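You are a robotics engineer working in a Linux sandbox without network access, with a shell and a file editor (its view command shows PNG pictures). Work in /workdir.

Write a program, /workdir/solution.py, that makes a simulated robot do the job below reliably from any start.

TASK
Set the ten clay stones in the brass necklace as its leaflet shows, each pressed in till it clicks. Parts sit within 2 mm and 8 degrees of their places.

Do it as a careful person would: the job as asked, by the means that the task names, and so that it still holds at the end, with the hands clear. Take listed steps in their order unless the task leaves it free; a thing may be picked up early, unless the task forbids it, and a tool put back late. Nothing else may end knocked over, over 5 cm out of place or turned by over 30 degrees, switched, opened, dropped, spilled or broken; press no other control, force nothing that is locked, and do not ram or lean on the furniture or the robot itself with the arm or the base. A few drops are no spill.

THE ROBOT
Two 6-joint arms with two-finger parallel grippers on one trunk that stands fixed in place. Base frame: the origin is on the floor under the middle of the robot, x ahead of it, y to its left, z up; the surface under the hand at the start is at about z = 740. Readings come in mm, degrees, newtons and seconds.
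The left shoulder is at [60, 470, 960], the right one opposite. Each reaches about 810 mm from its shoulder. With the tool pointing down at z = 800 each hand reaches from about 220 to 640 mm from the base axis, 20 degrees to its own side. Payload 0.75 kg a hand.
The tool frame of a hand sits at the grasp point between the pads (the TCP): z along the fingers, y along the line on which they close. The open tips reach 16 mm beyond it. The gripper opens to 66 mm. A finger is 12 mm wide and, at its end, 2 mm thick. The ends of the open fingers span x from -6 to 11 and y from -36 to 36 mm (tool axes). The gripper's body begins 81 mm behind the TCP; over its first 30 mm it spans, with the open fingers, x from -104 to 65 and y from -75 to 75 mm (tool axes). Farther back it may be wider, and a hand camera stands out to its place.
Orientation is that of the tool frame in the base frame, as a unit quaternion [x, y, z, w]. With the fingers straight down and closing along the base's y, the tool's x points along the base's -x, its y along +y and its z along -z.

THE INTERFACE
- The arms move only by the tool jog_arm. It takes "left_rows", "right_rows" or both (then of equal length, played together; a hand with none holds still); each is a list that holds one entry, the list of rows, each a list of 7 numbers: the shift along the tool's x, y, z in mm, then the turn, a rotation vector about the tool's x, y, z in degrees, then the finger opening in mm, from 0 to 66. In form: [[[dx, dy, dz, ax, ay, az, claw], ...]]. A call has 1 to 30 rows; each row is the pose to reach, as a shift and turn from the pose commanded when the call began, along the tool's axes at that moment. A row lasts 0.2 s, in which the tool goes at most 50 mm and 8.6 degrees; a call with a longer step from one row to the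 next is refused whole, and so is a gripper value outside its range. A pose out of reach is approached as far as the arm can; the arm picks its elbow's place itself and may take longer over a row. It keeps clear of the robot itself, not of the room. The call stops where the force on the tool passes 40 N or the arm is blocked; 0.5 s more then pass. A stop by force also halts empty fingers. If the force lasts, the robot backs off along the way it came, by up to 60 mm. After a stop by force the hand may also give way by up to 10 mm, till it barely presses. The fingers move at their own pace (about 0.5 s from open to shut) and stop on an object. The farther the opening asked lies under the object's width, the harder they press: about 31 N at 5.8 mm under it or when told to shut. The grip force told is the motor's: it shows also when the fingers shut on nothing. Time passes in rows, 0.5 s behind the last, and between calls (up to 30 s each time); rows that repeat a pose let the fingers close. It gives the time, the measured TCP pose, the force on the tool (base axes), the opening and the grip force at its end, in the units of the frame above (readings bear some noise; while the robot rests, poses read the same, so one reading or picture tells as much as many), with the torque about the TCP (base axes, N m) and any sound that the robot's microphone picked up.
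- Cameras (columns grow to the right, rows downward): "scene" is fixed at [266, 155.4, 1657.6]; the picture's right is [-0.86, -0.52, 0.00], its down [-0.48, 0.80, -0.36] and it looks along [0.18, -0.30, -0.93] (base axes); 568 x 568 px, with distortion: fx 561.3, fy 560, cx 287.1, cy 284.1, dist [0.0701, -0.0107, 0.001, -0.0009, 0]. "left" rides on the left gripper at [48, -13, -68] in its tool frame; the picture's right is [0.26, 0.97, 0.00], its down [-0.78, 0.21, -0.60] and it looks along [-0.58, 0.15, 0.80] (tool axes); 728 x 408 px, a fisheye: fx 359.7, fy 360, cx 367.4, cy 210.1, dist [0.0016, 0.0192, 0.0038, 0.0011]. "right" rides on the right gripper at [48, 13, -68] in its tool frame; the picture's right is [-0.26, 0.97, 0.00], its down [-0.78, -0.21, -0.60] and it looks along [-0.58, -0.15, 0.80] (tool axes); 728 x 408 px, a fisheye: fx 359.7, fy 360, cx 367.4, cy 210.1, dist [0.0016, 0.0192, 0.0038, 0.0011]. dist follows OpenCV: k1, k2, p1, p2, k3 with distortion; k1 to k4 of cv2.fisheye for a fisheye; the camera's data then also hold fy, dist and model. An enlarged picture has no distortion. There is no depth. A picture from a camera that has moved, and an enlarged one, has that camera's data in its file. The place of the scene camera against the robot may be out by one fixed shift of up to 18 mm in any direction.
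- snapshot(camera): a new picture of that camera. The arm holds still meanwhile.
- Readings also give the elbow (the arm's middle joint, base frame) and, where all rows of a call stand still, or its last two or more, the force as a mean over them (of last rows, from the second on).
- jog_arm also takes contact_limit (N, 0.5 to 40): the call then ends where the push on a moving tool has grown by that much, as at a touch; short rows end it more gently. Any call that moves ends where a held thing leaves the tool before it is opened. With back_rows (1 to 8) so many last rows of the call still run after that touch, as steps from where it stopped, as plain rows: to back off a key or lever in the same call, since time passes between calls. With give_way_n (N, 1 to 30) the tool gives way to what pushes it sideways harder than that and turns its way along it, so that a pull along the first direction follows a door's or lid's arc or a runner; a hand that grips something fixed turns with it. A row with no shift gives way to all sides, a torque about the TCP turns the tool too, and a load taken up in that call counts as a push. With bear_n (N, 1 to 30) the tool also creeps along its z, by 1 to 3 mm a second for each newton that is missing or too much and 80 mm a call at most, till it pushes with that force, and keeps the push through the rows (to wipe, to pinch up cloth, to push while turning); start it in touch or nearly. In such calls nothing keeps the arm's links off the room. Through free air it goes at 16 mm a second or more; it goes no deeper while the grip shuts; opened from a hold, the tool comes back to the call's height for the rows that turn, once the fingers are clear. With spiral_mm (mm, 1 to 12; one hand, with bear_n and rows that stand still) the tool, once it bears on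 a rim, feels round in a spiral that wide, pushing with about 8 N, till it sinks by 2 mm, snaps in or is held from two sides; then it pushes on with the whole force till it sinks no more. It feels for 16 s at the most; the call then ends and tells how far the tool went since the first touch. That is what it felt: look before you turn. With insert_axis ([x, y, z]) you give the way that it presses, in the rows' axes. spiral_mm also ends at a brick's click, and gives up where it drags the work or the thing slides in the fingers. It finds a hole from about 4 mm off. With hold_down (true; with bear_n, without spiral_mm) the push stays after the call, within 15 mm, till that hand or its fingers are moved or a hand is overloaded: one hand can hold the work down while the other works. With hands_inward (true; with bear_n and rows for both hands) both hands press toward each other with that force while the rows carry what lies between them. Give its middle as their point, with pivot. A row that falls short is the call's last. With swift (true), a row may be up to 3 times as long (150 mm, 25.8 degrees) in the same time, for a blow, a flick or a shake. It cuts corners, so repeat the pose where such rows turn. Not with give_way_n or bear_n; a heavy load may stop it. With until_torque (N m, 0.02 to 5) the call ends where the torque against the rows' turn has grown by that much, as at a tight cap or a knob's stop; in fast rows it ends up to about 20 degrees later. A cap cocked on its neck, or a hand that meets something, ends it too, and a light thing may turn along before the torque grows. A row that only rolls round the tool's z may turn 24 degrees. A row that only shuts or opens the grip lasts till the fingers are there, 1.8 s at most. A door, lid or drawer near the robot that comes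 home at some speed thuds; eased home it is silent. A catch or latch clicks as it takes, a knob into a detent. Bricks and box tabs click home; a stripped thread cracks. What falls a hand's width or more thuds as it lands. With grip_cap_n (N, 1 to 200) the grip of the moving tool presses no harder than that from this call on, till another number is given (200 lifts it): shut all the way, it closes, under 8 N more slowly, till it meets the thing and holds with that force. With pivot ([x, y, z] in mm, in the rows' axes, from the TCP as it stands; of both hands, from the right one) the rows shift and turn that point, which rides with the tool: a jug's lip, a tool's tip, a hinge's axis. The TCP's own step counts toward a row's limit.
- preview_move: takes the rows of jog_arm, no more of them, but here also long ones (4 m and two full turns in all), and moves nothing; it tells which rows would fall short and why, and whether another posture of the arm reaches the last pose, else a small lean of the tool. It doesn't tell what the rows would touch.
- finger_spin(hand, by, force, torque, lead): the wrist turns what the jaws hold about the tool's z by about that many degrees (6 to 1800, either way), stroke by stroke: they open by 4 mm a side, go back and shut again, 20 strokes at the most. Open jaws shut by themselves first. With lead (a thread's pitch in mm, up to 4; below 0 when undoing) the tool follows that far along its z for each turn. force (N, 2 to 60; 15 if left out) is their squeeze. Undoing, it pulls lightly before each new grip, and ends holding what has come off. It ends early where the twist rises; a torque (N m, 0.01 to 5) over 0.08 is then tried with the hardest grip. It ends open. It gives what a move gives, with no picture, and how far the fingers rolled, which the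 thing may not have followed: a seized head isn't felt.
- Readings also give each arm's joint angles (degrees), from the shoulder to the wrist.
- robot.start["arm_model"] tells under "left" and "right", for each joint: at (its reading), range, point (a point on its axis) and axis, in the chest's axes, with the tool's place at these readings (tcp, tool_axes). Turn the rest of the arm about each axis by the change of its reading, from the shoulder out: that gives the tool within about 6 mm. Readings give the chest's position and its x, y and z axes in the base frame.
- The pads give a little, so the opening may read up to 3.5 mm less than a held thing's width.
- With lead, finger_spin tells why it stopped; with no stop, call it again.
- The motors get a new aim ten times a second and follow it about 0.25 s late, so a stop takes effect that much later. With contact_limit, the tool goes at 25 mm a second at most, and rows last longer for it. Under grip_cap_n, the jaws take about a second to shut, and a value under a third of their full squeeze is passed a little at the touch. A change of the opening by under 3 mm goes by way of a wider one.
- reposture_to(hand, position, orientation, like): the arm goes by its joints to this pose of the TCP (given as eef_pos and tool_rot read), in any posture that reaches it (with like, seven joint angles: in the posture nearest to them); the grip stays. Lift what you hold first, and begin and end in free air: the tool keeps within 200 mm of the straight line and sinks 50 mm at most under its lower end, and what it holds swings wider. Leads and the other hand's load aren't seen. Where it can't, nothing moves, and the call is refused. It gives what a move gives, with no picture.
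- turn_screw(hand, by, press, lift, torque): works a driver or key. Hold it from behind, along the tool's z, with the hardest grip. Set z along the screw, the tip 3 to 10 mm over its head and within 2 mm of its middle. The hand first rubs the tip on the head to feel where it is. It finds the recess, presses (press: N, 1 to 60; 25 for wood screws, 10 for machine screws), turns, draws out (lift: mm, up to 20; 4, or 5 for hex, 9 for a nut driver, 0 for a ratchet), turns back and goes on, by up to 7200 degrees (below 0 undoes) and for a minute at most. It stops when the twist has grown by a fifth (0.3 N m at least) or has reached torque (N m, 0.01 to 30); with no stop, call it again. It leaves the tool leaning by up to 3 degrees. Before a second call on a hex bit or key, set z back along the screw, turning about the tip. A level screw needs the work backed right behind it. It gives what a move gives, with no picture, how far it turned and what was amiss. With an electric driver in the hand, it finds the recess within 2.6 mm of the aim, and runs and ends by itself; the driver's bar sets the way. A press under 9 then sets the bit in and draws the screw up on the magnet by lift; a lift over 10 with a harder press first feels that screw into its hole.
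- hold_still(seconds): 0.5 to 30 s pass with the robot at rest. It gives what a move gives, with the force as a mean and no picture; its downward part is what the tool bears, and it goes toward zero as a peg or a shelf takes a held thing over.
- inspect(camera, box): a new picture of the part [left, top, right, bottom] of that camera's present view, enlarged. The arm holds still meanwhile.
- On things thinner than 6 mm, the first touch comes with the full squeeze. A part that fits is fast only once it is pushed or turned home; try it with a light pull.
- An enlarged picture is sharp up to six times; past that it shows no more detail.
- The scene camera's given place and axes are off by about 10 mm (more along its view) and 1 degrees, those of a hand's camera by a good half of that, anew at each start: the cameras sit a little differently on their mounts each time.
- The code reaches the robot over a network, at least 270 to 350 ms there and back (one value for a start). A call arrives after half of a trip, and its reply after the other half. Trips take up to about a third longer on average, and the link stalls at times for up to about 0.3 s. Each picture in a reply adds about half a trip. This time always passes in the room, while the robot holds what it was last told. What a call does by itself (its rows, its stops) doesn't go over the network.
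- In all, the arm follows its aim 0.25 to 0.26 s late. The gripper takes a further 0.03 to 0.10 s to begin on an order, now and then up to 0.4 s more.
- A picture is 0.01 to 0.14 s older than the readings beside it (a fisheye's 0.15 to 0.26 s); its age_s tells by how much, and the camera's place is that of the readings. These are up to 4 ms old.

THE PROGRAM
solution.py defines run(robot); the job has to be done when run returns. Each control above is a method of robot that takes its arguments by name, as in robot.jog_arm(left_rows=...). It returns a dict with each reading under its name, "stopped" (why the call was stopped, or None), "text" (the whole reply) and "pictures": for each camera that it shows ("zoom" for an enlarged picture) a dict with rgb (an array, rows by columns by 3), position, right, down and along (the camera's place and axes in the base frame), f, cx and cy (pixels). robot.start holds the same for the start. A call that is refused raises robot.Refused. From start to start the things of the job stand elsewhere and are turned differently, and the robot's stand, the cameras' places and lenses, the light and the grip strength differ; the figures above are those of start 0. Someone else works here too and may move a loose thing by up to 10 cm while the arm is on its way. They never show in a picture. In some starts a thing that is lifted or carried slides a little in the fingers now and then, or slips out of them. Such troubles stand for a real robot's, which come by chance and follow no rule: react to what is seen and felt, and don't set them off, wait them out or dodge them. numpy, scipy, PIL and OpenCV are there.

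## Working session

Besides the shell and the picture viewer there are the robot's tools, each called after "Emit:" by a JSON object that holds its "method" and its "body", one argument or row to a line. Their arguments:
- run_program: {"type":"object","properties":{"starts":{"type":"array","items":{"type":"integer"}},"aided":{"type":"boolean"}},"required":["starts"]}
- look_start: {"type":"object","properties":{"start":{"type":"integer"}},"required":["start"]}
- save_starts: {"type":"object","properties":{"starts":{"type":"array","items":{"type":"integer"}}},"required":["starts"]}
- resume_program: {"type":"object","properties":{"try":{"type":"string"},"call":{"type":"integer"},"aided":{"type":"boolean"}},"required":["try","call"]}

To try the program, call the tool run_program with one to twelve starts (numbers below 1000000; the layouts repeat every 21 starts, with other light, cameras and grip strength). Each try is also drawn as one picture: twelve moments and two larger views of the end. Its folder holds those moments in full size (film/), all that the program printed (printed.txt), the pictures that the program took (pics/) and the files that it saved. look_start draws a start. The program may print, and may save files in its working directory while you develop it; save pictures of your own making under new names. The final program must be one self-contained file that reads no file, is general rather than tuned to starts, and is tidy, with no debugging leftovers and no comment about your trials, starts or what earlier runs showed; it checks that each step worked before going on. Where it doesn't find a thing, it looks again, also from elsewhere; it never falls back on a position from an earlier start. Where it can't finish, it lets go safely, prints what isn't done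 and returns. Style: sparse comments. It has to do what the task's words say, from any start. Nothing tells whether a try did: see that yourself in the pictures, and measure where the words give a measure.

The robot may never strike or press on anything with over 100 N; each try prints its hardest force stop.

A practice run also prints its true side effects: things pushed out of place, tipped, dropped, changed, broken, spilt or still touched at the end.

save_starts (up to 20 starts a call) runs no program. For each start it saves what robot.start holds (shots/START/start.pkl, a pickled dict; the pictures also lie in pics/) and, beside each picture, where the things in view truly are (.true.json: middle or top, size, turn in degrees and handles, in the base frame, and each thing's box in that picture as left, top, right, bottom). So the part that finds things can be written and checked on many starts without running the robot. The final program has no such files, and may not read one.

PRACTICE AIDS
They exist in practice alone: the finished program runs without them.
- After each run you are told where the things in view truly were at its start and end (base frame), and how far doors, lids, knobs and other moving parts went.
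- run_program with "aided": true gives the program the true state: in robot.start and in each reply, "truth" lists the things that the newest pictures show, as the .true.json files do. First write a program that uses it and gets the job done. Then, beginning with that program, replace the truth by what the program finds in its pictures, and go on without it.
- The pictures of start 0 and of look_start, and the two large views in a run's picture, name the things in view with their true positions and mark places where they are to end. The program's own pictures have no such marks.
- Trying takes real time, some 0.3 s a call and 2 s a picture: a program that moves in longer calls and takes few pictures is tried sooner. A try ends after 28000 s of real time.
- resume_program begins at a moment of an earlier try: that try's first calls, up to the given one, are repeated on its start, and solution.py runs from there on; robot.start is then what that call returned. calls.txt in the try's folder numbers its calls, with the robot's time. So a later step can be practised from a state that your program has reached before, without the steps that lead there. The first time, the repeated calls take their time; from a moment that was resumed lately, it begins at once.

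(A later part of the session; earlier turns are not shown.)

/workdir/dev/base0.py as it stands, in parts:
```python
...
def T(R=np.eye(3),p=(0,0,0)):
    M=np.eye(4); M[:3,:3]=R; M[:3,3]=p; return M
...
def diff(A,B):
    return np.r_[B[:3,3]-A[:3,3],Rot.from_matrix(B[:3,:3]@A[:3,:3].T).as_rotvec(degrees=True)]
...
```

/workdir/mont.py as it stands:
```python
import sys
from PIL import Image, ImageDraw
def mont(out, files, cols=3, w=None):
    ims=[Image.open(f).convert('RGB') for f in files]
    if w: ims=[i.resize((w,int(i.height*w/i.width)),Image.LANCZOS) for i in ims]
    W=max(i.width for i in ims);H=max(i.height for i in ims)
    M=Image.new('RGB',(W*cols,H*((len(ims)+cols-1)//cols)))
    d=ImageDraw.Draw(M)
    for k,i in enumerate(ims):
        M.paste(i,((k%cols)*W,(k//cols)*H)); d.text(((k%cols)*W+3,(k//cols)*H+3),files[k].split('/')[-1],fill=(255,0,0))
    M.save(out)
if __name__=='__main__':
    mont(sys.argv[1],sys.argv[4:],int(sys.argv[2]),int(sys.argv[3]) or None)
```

View /workdir/v/a.png

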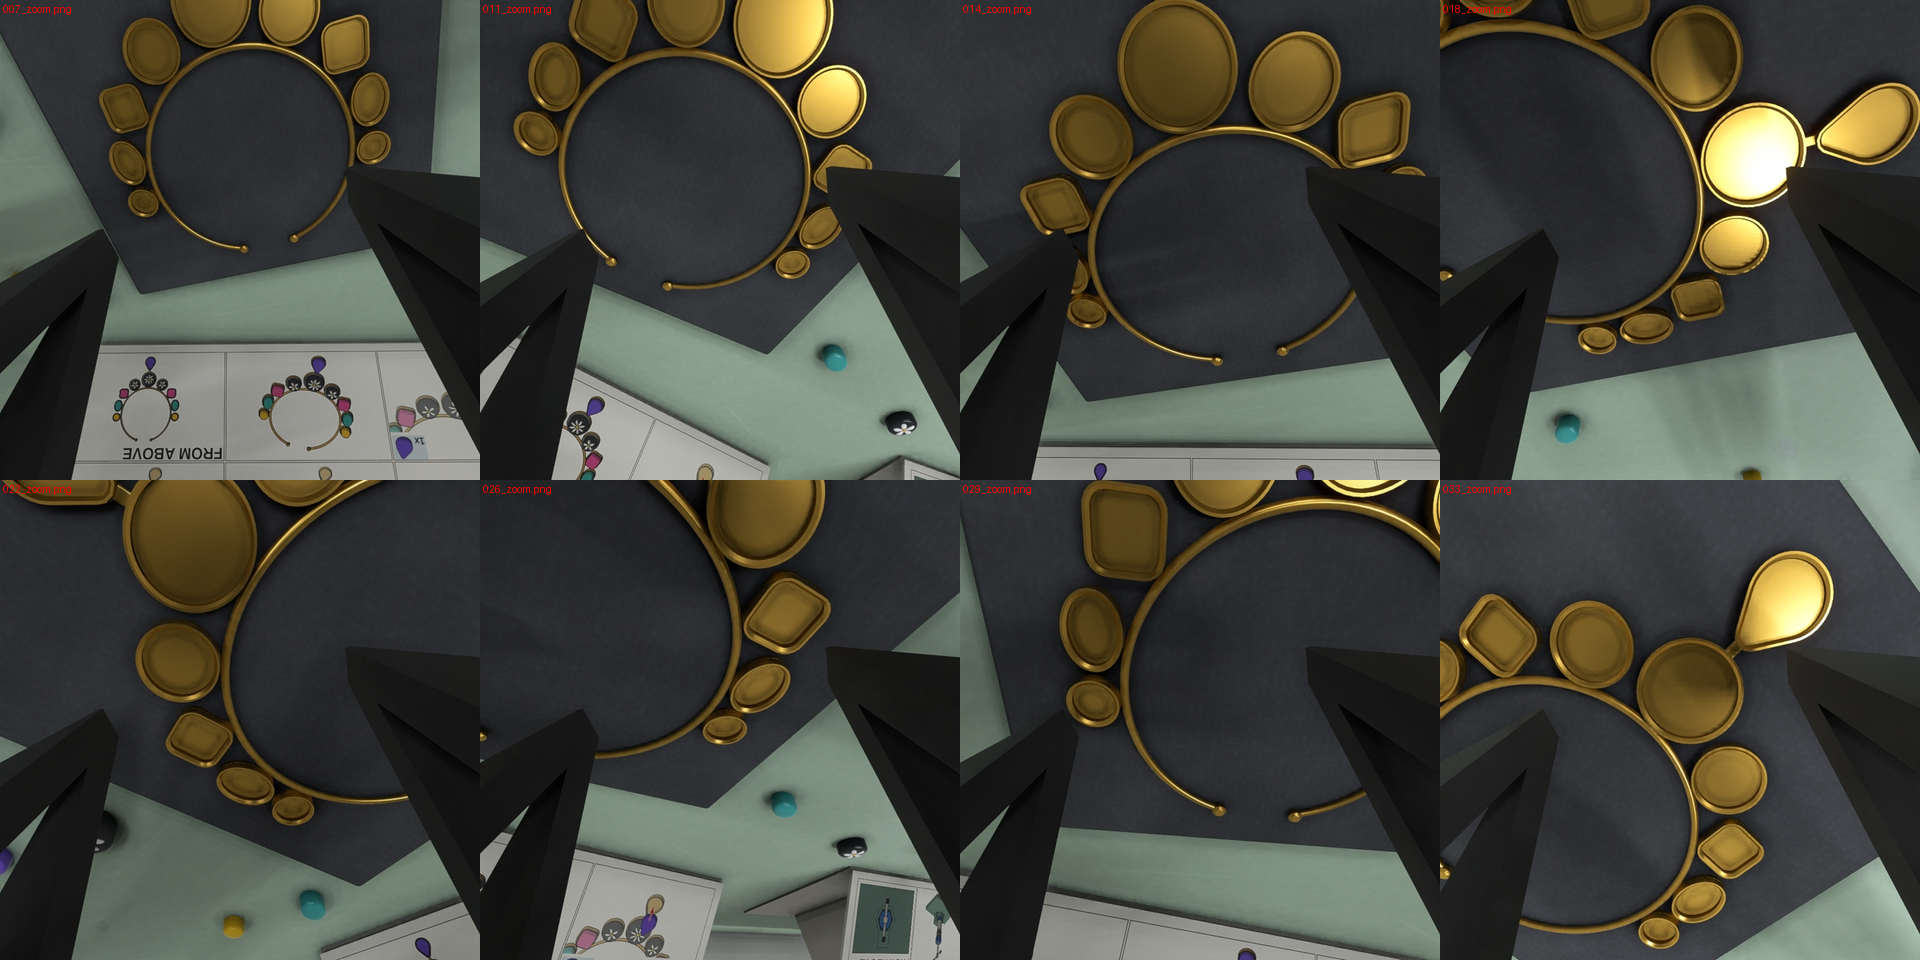

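```bash
cd /workdir; python3 mont.py v/a.png 2 728 $(ls runs/005_start1/pics/*zoom.png | sed -n '10,14p'); python3 mont.py v/b.png 3 600 $(ls runs/005_start1/pics/*zoom.png | sed -n '15,20p')
```

```text
(no output)
```

View /workdir/v/a.png

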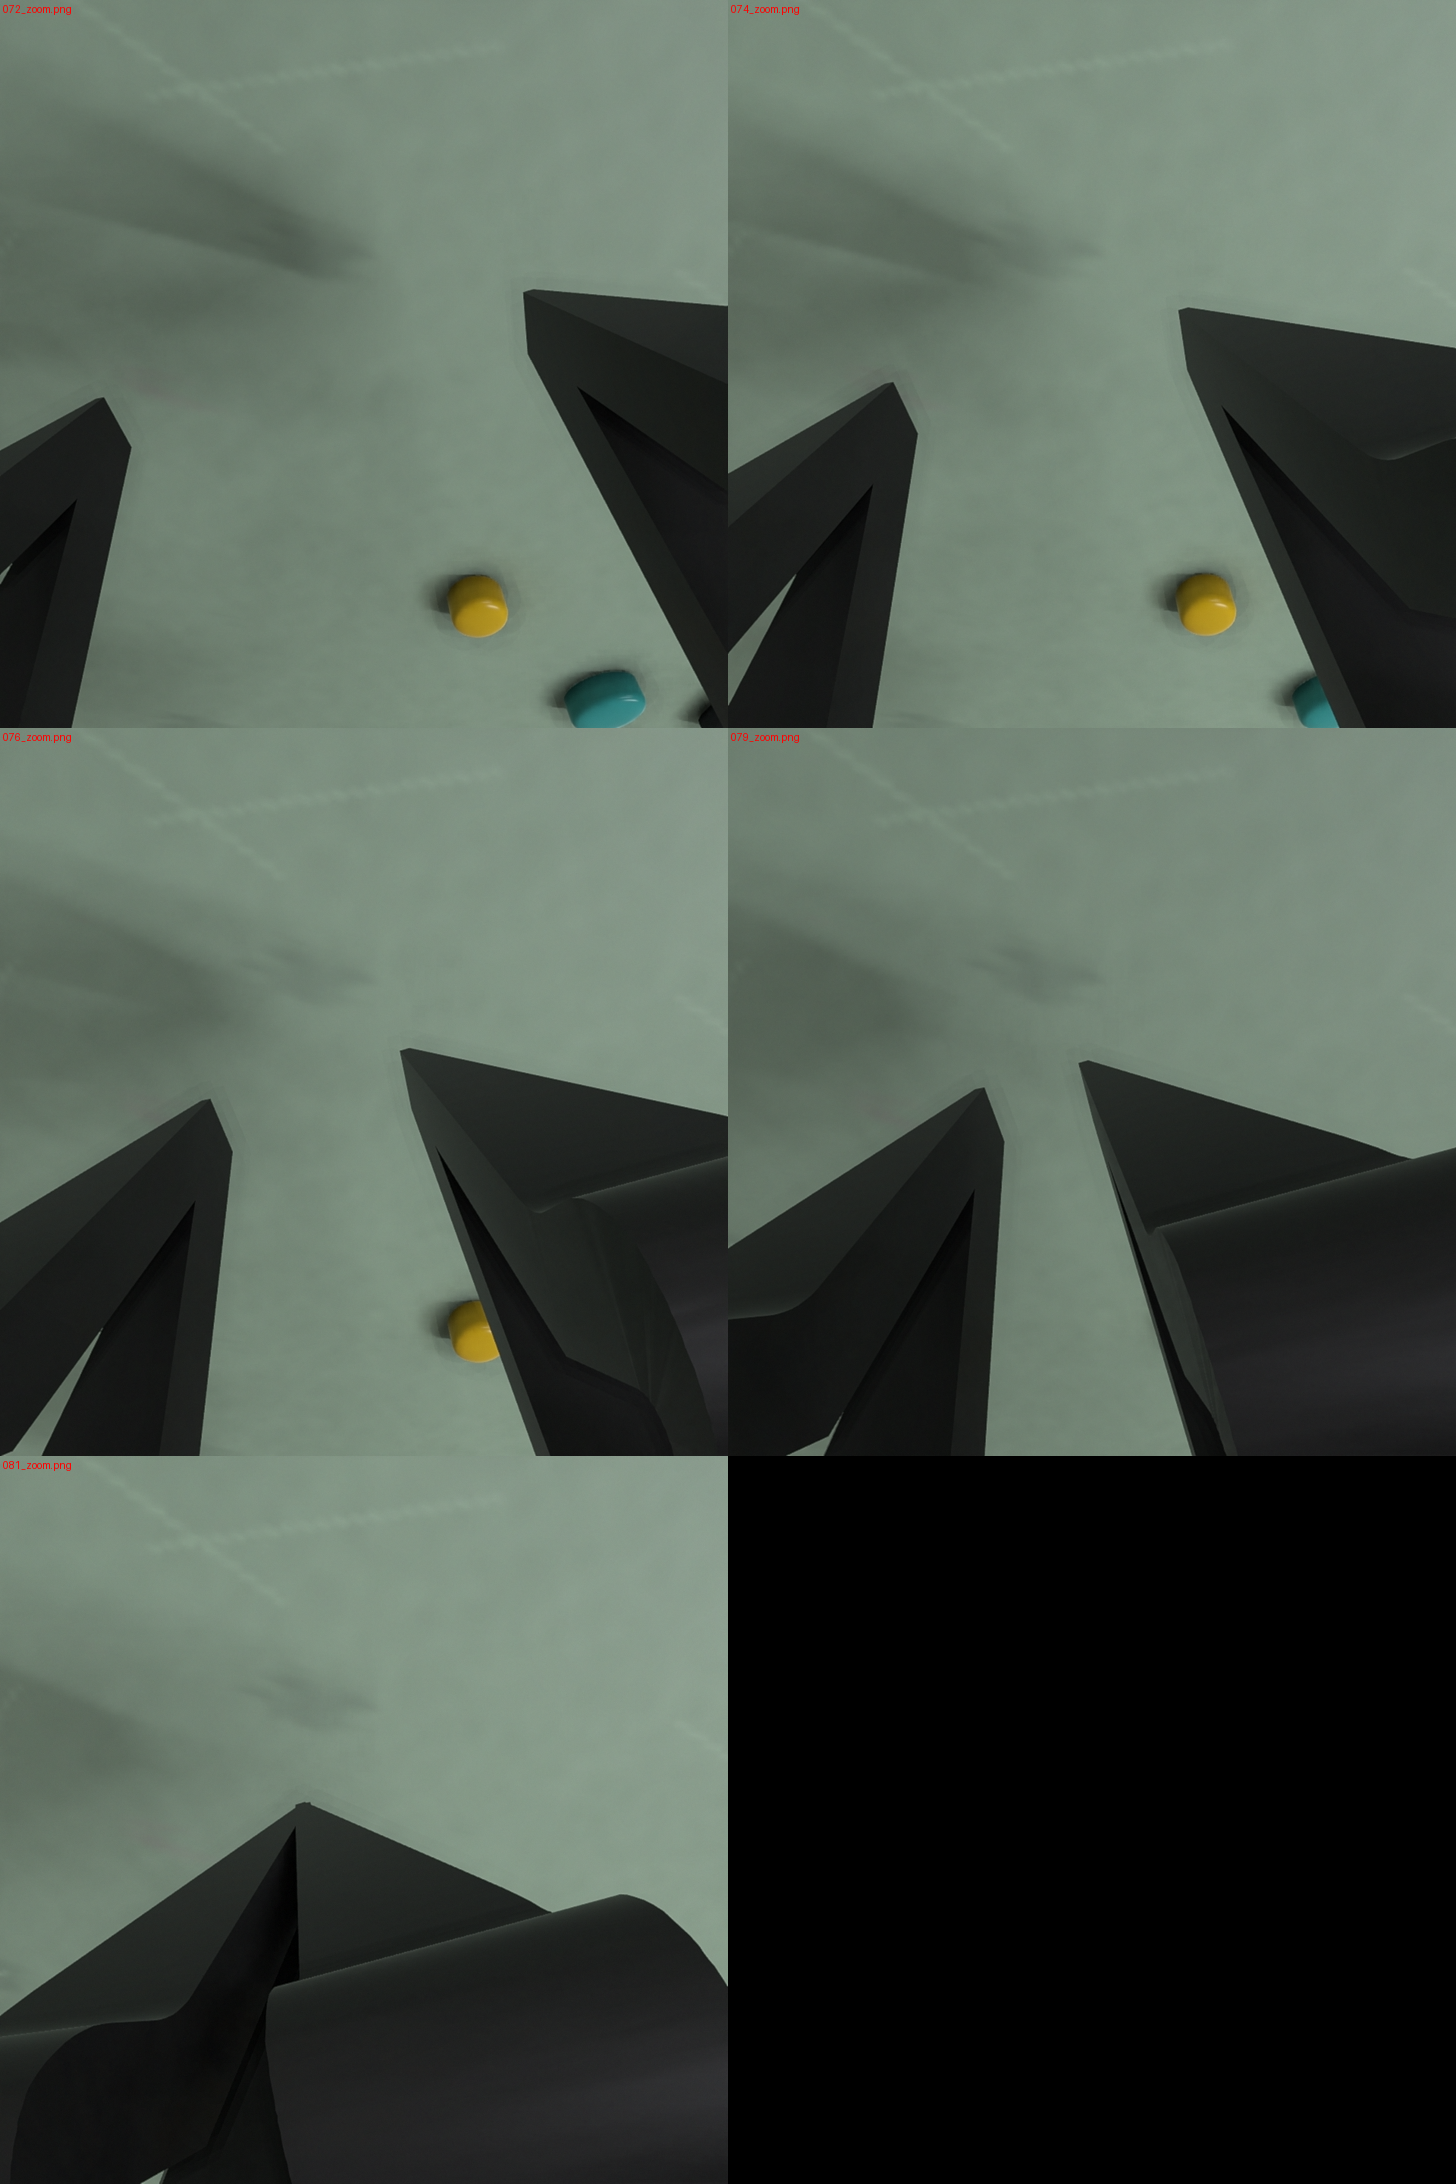

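View /workdir/v/b.png

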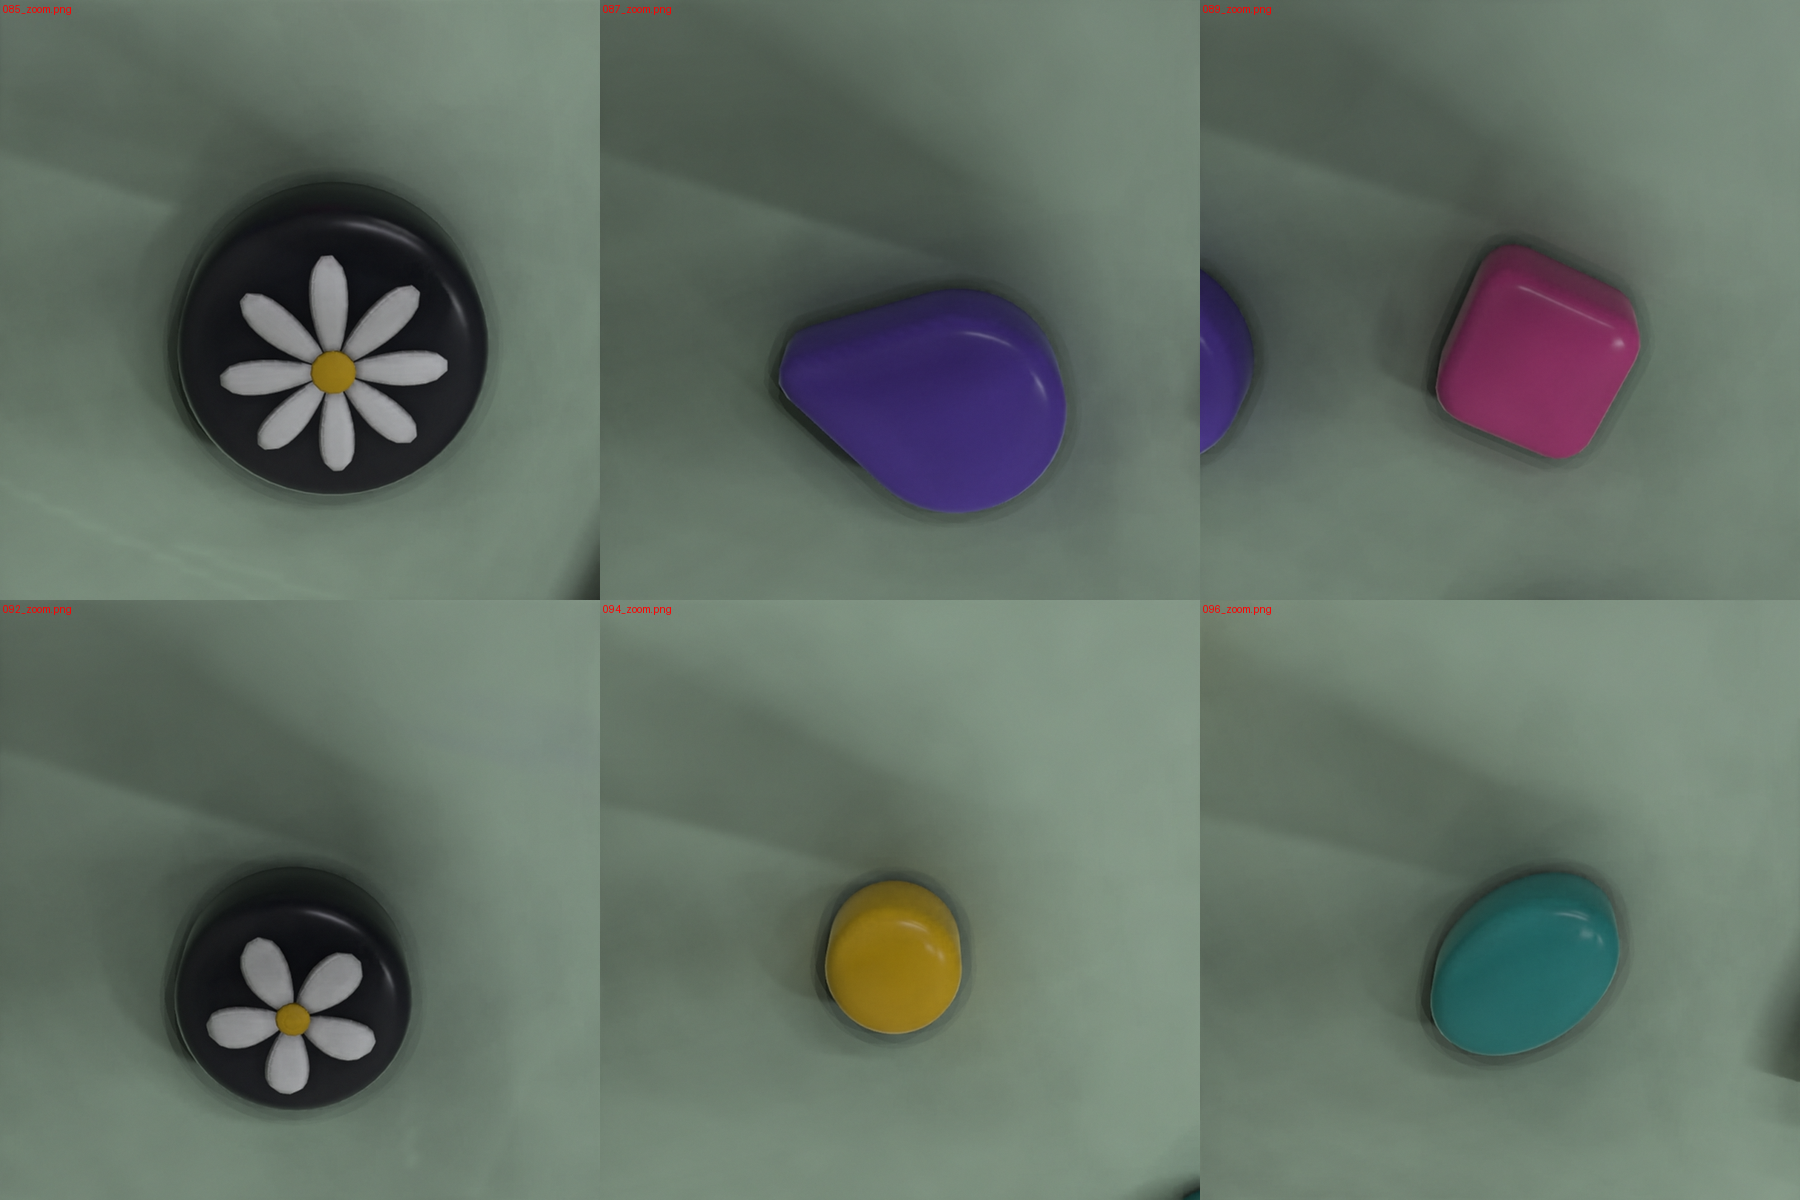

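```bash
cd /workdir; cat > dev/t1.py <<'EOF'
import pickle,numpy as np,cv2
L=pickle.load(open('runs/005_start1/log.pkl','rb'))
z=[r['pictures']['zoom'] for n,k,r in L if n=='inspect']
p=z[0]; print({k:v for k,v in p.items() if k!='rgb'})
cv2.imwrite('v/a.png',cv2.resize(p['rgb'][:,:,::-1],None,fx=2,fy=2))
EOF
python3 dev/t1.py
```

```text
{'position': array([-209. , -392.3, 1394.9]), 'right': array([ 0.4385, -0.8987,  0.    ]), 'down': array([-0.5596, -0.2731, -0.7825]), 'along': array([ 0.7032,  0.3431, -0.6227]), 'f': 1595.7, 'cx': 412.0, 'cy': 170.5, 'age_s': 0.025}
```

View /workdir/v/a.png

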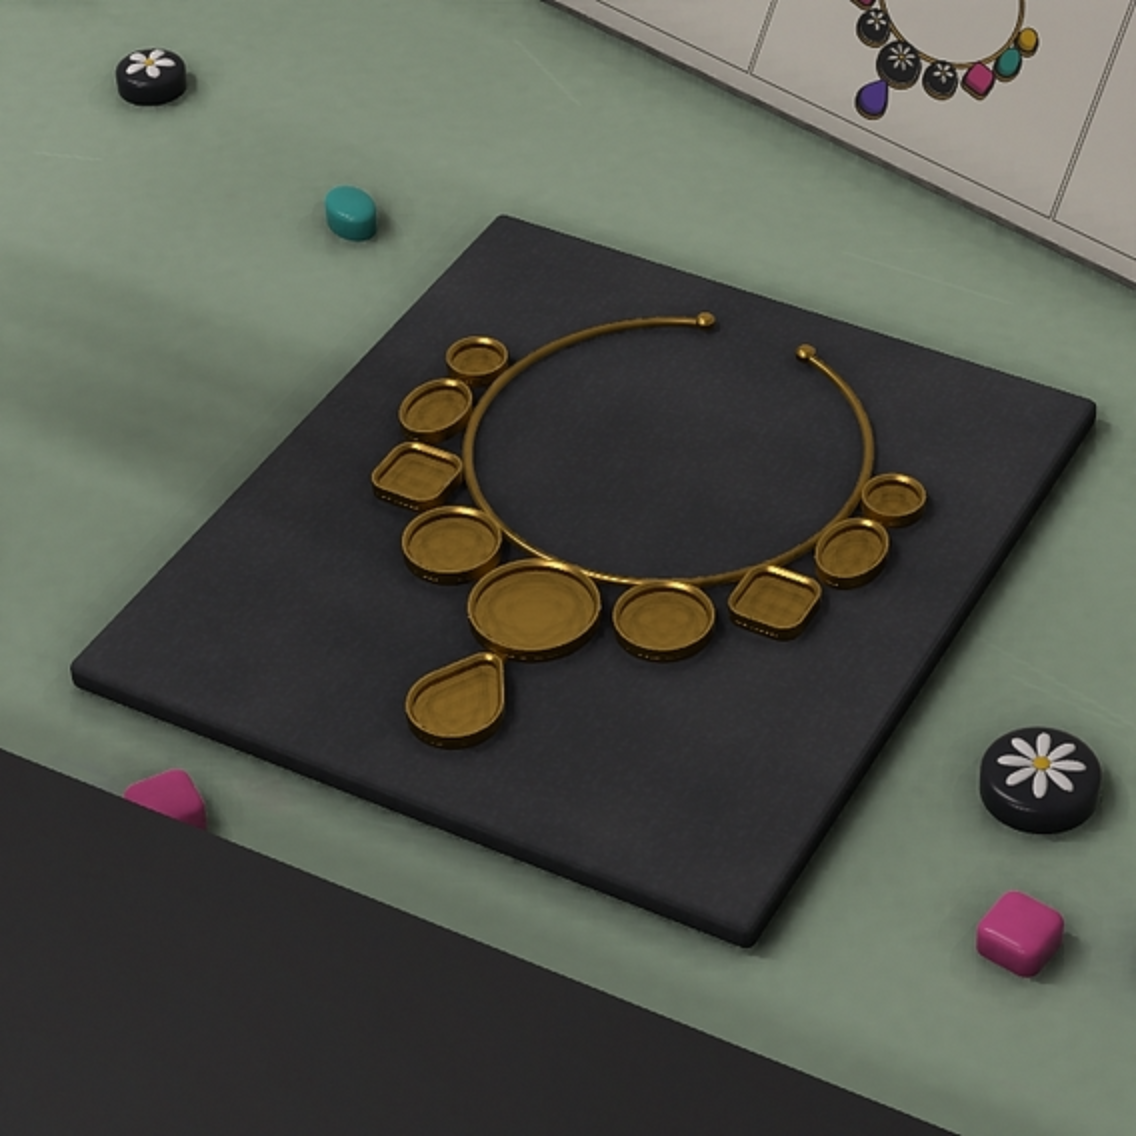

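```bash
cd /workdir; cat > dev/t1.py <<'EOF'
import pickle,numpy as np,cv2
L=pickle.load(open('runs/005_start1/log.pkl','rb'))
z=[r['pictures']['zoom'] for n,k,r in L if n=='inspect']
p=z[0]
K=np.array([[p['f'],0,p['cx']],[0,p['f'],p['cy']],[0,0,1]])
im=(np.array([[501,211],[1100,401],[750,935],[67,667.]])+.5)/2-.5
ob=np.array([[122.5,110,0],[122.5,-110,0],[-122.5,-110,0],[-122.5,110,0]])
ok,r,t=cv2.solvePnP(ob,im,K,None,flags=cv2.SOLVEPNP_IPPE)
print(cv2.projectPoints(ob,r,t,K,None)[0][:,0]-im, -cv2.Rodrigues(r)[0].T@t.ravel()+[395,-40,750])
s=6
yy,xx=np.meshgrid(100-np.arange(200*s)/s,110-np.arange(220*s)/s)
P=np.stack([xx,yy,0*xx+5],-1).reshape(-1,3)
uv=cv2.projectPoints(P,r,t,K,None)[0].reshape(*xx.shape,2).astype('f4')
o=cv2.remap(p['rgb'],uv[...,0],uv[...,1],cv2.INTER_CUBIC)[:,:,::-1].copy()
for k in range(-100,111,20):
    cv2.line(o,(0,(110-k)*s),(1200,(110-k)*s),(255,100,0),1);cv2.line(o,((100-k)*s,0),((100-k)*s,1400),(255,100,0),1)
cv2.imwrite('v/a.png',o)
EOF
python3 dev/t1.py
```

```text
[[ 0.06907999 -0.00268626]
 [-0.07514605  0.00715996]
 [ 0.08606091 -0.01229103]
 [-0.07799231  0.00657165]] [-221.98364867 -400.52537168 1404.83912881]
```

View /workdir/v/a.png

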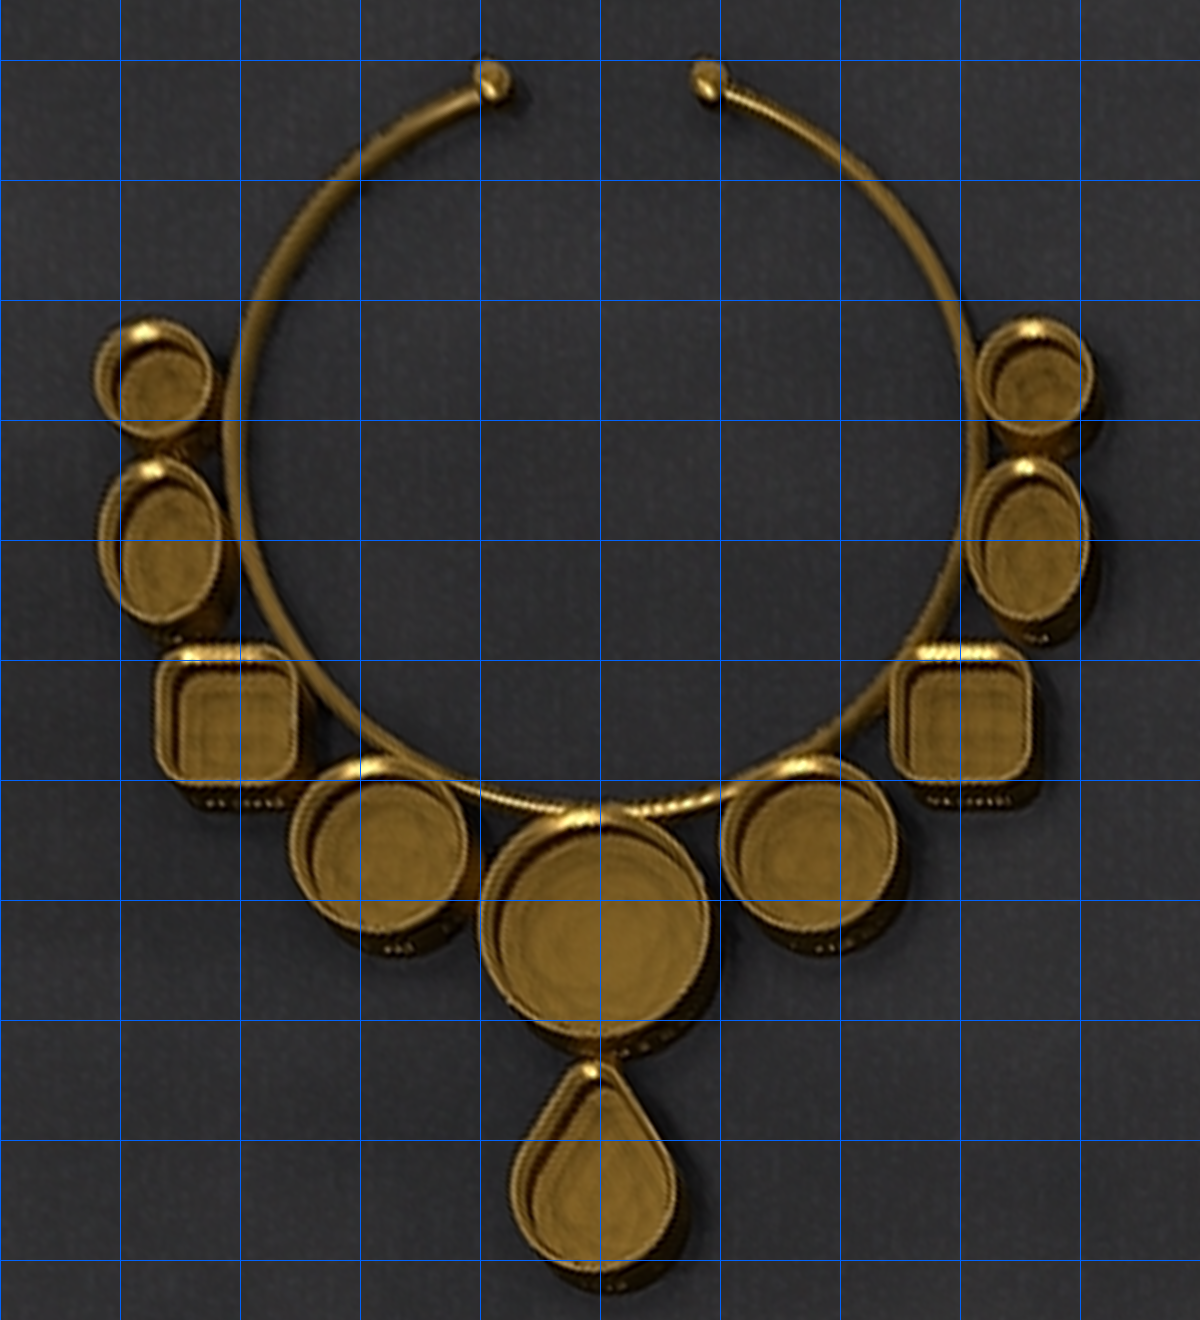

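```bash
cd /workdir; cat > dev/geo.py <<'EOF'
import numpy as np, cv2, pickle
from scipy.spatial.transform import Rotation as Rot
from scipy.optimize import least_squares
def T(R=np.eye(3),p=(0,0,0)):
    M=np.eye(4); M[:3,:3]=R; M[:3,3]=p; return M
inv=np.linalg.inv
def ap(M,P): return P@M[:3,:3].T+M[:3,3]
def ex(v): return T(Rot.from_rotvec(v[3:],degrees=True).as_matrix(),v[:3])
def lg(M): return np.r_[M[:3,3],Rot.from_matrix(M[:3,:3]).as_rotvec(degrees=True)]
def read(r,h): return T(Rot.from_quat(r[h+'_tool_rot']).as_matrix(),r[h+'_eef_pos'])
def campose(p):
    u,s,vt=np.linalg.svd(np.c_[p['right'],p['down'],p['along']]); return T(u@vt,p['position'])
def proj(p,P):
    x=P[...,:2]/P[...,2:]
    m=p.get('model')
    if m=='fisheye':
        r=np.linalg.norm(P[...,:2],axis=-1,keepdims=True)+1e-9; t=np.arctan2(r,P[...,2:]); k=p['dist']
        x=P[...,:2]/r*t*(1+k[0]*t**2+k[1]*t**4+k[2]*t**6+k[3]*t**8)
    return x*[p['f'],p.get('fy',p['f'])]+[p['cx'],p['cy']]
def circ(r,cx=0,cy=0,n=72):
    a=np.arange(n)*2*np.pi/n; return np.c_[cx+r*np.cos(a),cy+r*np.sin(a)]
def support(kind,par,off,a):
    n=np.c_[np.cos(a),np.sin(a)]
    if kind=='round': P=n*par[0]
    if kind=='square': P=np.sign(n)*(par[0]-par[1])+n*par[1]
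    if kind=='oval': P=n*np.array(par)**2/np.linalg.norm(n*par,axis=1,keepdims=True)
    if kind=='tear':
        r1,c2,r2=par; t=(r2+c2*n[:,0]>r1)[:,None]; P=np.where(t,n*r2+[c2,0],n*r1)
    return P+n*off,n
def outline(kind,par,off,m):
    a=(np.arange(720)+.5)*np.pi/360; P,n=support(kind,par,off,a)
    P=np.r_[P,P[:1]]; n=np.r_[n,n[:1]]
    s=np.r_[0,np.cumsum(np.linalg.norm(np.diff(P,axis=0),axis=1))]; t=(np.arange(m)+.5)/m*s[-1]
    f=lambda A:np.c_[np.interp(t,s,A[:,0]),np.interp(t,s,A[:,1])]
    return f(P),f(n)
def search(S,uv,nr,rng,step=.5):
    t=np.arange(-rng-1,rng+1+1e-6,step); tg=np.c_[-nr[:,1],nr[:,0]]
    pr=0
    for o in (-2,-1,0,1,2):
        q=((uv+o*tg)[:,None]+t[None,:,None]*nr[:,None]).astype('f4'); pr=pr+cv2.remap(S,q[...,0],q[...,1],cv2.INTER_LINEAR,borderMode=cv2.BORDER_REPLICATE)/5
    g=pr[:,:-2]-pr[:,2:]; t=t[1:-1]
    k=np.argmax((g*np.exp(-.5*(t/rng)**2))[:,1:-1],1)+1; i=np.arange(len(k))
    a,b,c=g[i,k-1],g[i,k],g[i,k+1]; ok=(b>=a)&(b>=c)
    d=t[k]+step*np.clip(.5*(a-c)/np.minimum(a-2*b+c,-1e-9),-1,1)
    return d,b*ok/(2*step)
EOF
cat > dev/t2.py <<'EOF'
import sys; sys.path.insert(0,'dev')
from geo import *
L=pickle.load(open('runs/005_start1/log.pkl','rb'))
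z=[r['pictures']['zoom'] for n,k,r in L if n=='inspect'][:9]
L4=[]
import json
for k in (12,13,14,15,17):
    p=json.load(open(f'runs/004_start4/pics/0{k}_zoom.json')); p['rgb']=cv2.imread(f'runs/004_start4/pics/0{k}_zoom.png')[:,:,::-1]; z.append(p)
names='xy yy xo yo xs ys xm ym xl xt off H rc tc tr ry oa ob sq rm rl rt'.split()
g0=np.array([47.2,73.6,20,72.4,-8.8,61.2,-30.5,35.9,-43.5,-88.2,2.5,5,4,16.5,2.5,7.5,11.5,8,9.5,12.5,17,11.5])
def model(g):
    xy,yy,xo,yo,xs,ys,xm,ym,xl,xt,off,H,rc,tc,tr,ry,oa,ob,sq,rm,rl,rt=g
    B=[('round',[rl],xl,0,100),('tear',[rt,tc,tr],xt,0,80)]
    for s in (1,-1): B+=[('round',[ry],xy,s*yy,50),('oval',[oa,ob],xo,s*yo,60),('square',[sq,rc],xs,s*ys,70),('round',[rm],xm,s*ym,80)]
    P=[];N=[]
    for k,par,x,y,m in B:
        p,n=outline(k,par,off,m); P.append(np.c_[p+[x,y],np.full(m,H)]); N.append(np.c_[n,np.zeros(m)])
    return np.vstack(P),np.vstack(N)
def brass(rgb):
    f=rgb.astype('f4'); return cv2.GaussianBlur(np.sqrt(f[...,0]+10)*1.5-np.sqrt(f[...,2]+10)*.7,(0,0),.7)
def coarse(p,C):
    # C: camera in necklace frame
    yy,xx=np.meshgrid(np.arange(-160,160),np.arange(-160,160)); P=np.stack([xx,yy,0*xx+4],-1).astype(float)
    Pc=ap(inv(C),P); uv=proj(p,Pc).astype('f4'); uv[Pc[...,2]<10]=-9
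    f=p['rgb'].astype('f4'); m=((f[...,0]-f[...,2]>30)&(f[...,0]>f[...,1]))*1.-.4
    o=cv2.remap(m.astype('f4'),uv[...,0],uv[...,1],cv2.INTER_LINEAR)
    Q,_=model(g0); best=(-1e9,)
    for a in range(-8,9,2):
      for sc in (.88,.94,1,1.06,1.12):
        q=ap(ex([0,0,0,0,0,a]),Q)*sc; t=np.zeros((240,240),'f4'); i=0
        for n in [100,80]+[50,60,70,80]*2:
            cv2.fillPoly(t,[(q[i:i+n,1::-1]+120).round().astype('i4')],1); i+=n
        _,v,_,l=cv2.minMaxLoc(cv2.matchTemplate(o,t,cv2.TM_CCORR))
        if v>best[0]: best=(v,a,l[1]-40,l[0]-40,sc)
    C=inv(ex([best[2],best[3],0,0,0,best[1]]))@C; C[:3,3]=(C[:3,3]-[0,0,4])/best[4]+[0,0,4]
    return C
def meas(p,S,M,P,N,rng):
    Pc=ap(M,P); uv=proj(p,Pc); tg=proj(p,ap(M,P+.1*np.c_[-N[:,1],N[:,0],N[:,2]]))-uv
    nr=np.c_[tg[:,1],-tg[:,0]]; nr/=np.linalg.norm(nr,axis=1,keepdims=True)
    nr*=np.sign(((proj(p,ap(M,P+.1*N))-uv)*nr).sum(1))[:,None]
    h,w=S.shape; ok=(uv[:,0]>5)&(uv[:,1]>5)&(uv[:,0]<w-5)&(uv[:,1]<h-5)
    d,s=search(S,uv,nr,rng); ok&=s>.4
    back=((inv(M)[:3,3]-P)*N).sum(1)<0
    return ok,uv+d[:,None]*nr,nr,back
Ms=[];Ss=[]
for i,p in enumerate(z):
    C=coarse(p,T(p=[-395 if i<9 else -495,40,-750])@campose(p)); M=inv(C); S=brass(p['rgb']); P,N=model(g0)
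    for rng in (25,18,12,8,6,4,3):
        ok,q,nr,_=meas(p,S,M,P,N,rng)
        r=least_squares(lambda v:np.r_[((proj(p,ap(M@ex(v),P[ok]))-q[ok])*nr[ok]).sum(1),v*rng/5],np.zeros(6),loss='cauchy',f_scale=rng/4); M=M@ex(r.x)
    Ms.append(M);Ss.append(S); print(i,ok.sum(),np.median(abs(r.fun)).round(2),lg(inv(M)@inv(T(p=[-395 if i<9 else -495,40,-750])@campose(p))).round(1))
g=g0.copy(); free=[i for i,n in enumerate(names) if n not in('xl','H','off')]
for it in range(3):
    P,N=model(g); D=[meas(p,S,M,P,N,3) for p,S,M in zip(z,Ss,Ms)]
    def f(x):
        gg=g.copy(); gg[free]=x[:len(free)]; P,_=model(gg); V=x[len(free)+1:].reshape(-1,6)
        out=[[(gg[1]+gg[15]+gg[10]-83.2)*100]]
        for p,M,v,(ok,q,nr,back) in zip(z,Ms,V,D):
            out.append(((proj(p,ap(M@ex(v),(P-x[len(free)]*N*~back[:,None])[ok]))-q[ok])*nr[ok]).sum(1)); out.append(v*.3)
        return np.concatenate(out)
    r=least_squares(f,np.r_[g[free],0,np.zeros(6*len(z))],loss='cauchy',f_scale=.5,max_nfev=12)
    g[free]=r.x[:len(free)]; Ms=[M@ex(v) for M,v in zip(Ms,r.x[len(free)+1:].reshape(-1,6))]
    print(np.median(abs(r.fun)),r.x[len(free)],dict(zip(names,g.round(2).tolist())))
pickle.dump((z,Ms,g),open('dev/neck.pkl','wb'))
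P,N=model(g); ims=[]
for i in (3,7,10,13):
    p=z[i]; im=cv2.resize(p['rgb'][:,:,::-1],(900,900)); s=900/p['rgb'].shape[0]
    for u in (proj(p,ap(Ms[i],P))+.5)*s-.5: cv2.circle(im,tuple(int(round(x)) for x in u),1,(255,0,0),-1)
    ims.append(im)
cv2.imwrite('v/a.png',np.vstack([np.hstack(ims[:2]),np.hstack(ims[2:])]))
EOF
time python3 dev/t2.py
```

```text
0 647 0.13 [-15.9 -23.6   1.6  -1.1   0.1  -0.1]
1 467 0.35 [ 0.6  2.   5.7 -0.   1.2  0.4]
2 403 0.34 [-1.4  0.9  5.2 -0.1  1.3  0.5]
3 356 0.46 [1.  2.9 4.9 0.2 1.  0.5]
4 462 0.28 [-1.7 -0.4  4.2 -0.3  1.4  0.7]
5 314 0.38 [3.6 2.  4.4 0.2 0.7 0.3]
6 191 0.31 [-1.   1.2  5.2 -0.6  1.4  0.8]
7 169 0.43 [ 0.3  2.   4.2 -0.6  1.7  0.3]
8 506 0.4 [-1.   2.   4.7 -0.3  1.3  0.4]
9 602 0.25 [ 2.7 23.2 10.4  1.2 -0.4  0.9]
10 225 0.45 [-1.5 18.8 19.4  0.5  0.3  1.1]
11 267 0.38 [ 1.4 21.8 13.4  1.2 -0.4  0.9]
12 169 0.49 [ 5.3 24.8  8.1  2.3 -1.4  0.6]
13 144 0.43 [ -1.1 -14.2   8.9  -2.7  -0.2  -1. ]
0.10696335787187168 -0.035314030053709304 {'xy': 47.8, 'yy': 73.58, 'xo': 20.65, 'yo': 72.43, 'xs': -8.71, 'ys': 61.29, 'xm': -30.36, 'ym': 35.87, 'xl': -43.5, 'xt': -88.29, 'off': 2.5, 'H': 5.0, 'rc': 4.1, 'tc': 15.82, 'tr': 3.11, 'ry': 7.34, 'oa': 11.34, 'ob': 7.85, 'sq': 9.37, 'rm': 12.36, 'rl': 16.88, 'rt': 11.35}
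0.10244784145195157 -0.03270488719670452 {'xy': 47.79, 'yy': 73.58, 'xo': 20.66, 'yo': 72.43, 'xs': -8.71, 'ys': 61.29, 'xm': -30.36, 'ym': 35.87, 'xl': -43.5, 'xt': -88.29, 'off': 2.5, 'H': 5.0, 'rc': 4.09, 'tc': 15.85, 'tr': 3.09, 'ry': 7.34, 'oa': 11.34, 'ob': 7.84, 'sq': 9.36, 'rm': 12.35, 'rl': 16.88, 'rt': 11.34}
0.10162348129787054 -0.031652820090347214 {'xy': 47.78, 'yy': 73.56, 'xo': 20.65, 'yo': 72.42, 'xs': -8.72, 'ys': 61.27, 'xm': -30.37, 'ym': 35.86, 'xl': -43.5, 'xt': -88.28, 'off': 2.5, 'H': 5.0, 'rc': 4.09, 'tc': 15.88, 'tr': 3.07, 'ry': 7.34, 'oa': 11.34, 'ob': 7.84, 'sq': 9.36, 'rm': 12.35, 'rl': 16.87, 'rt': 11.34}
real	0m8.354s
user	0m11.393s
sys	0m0.246s
```

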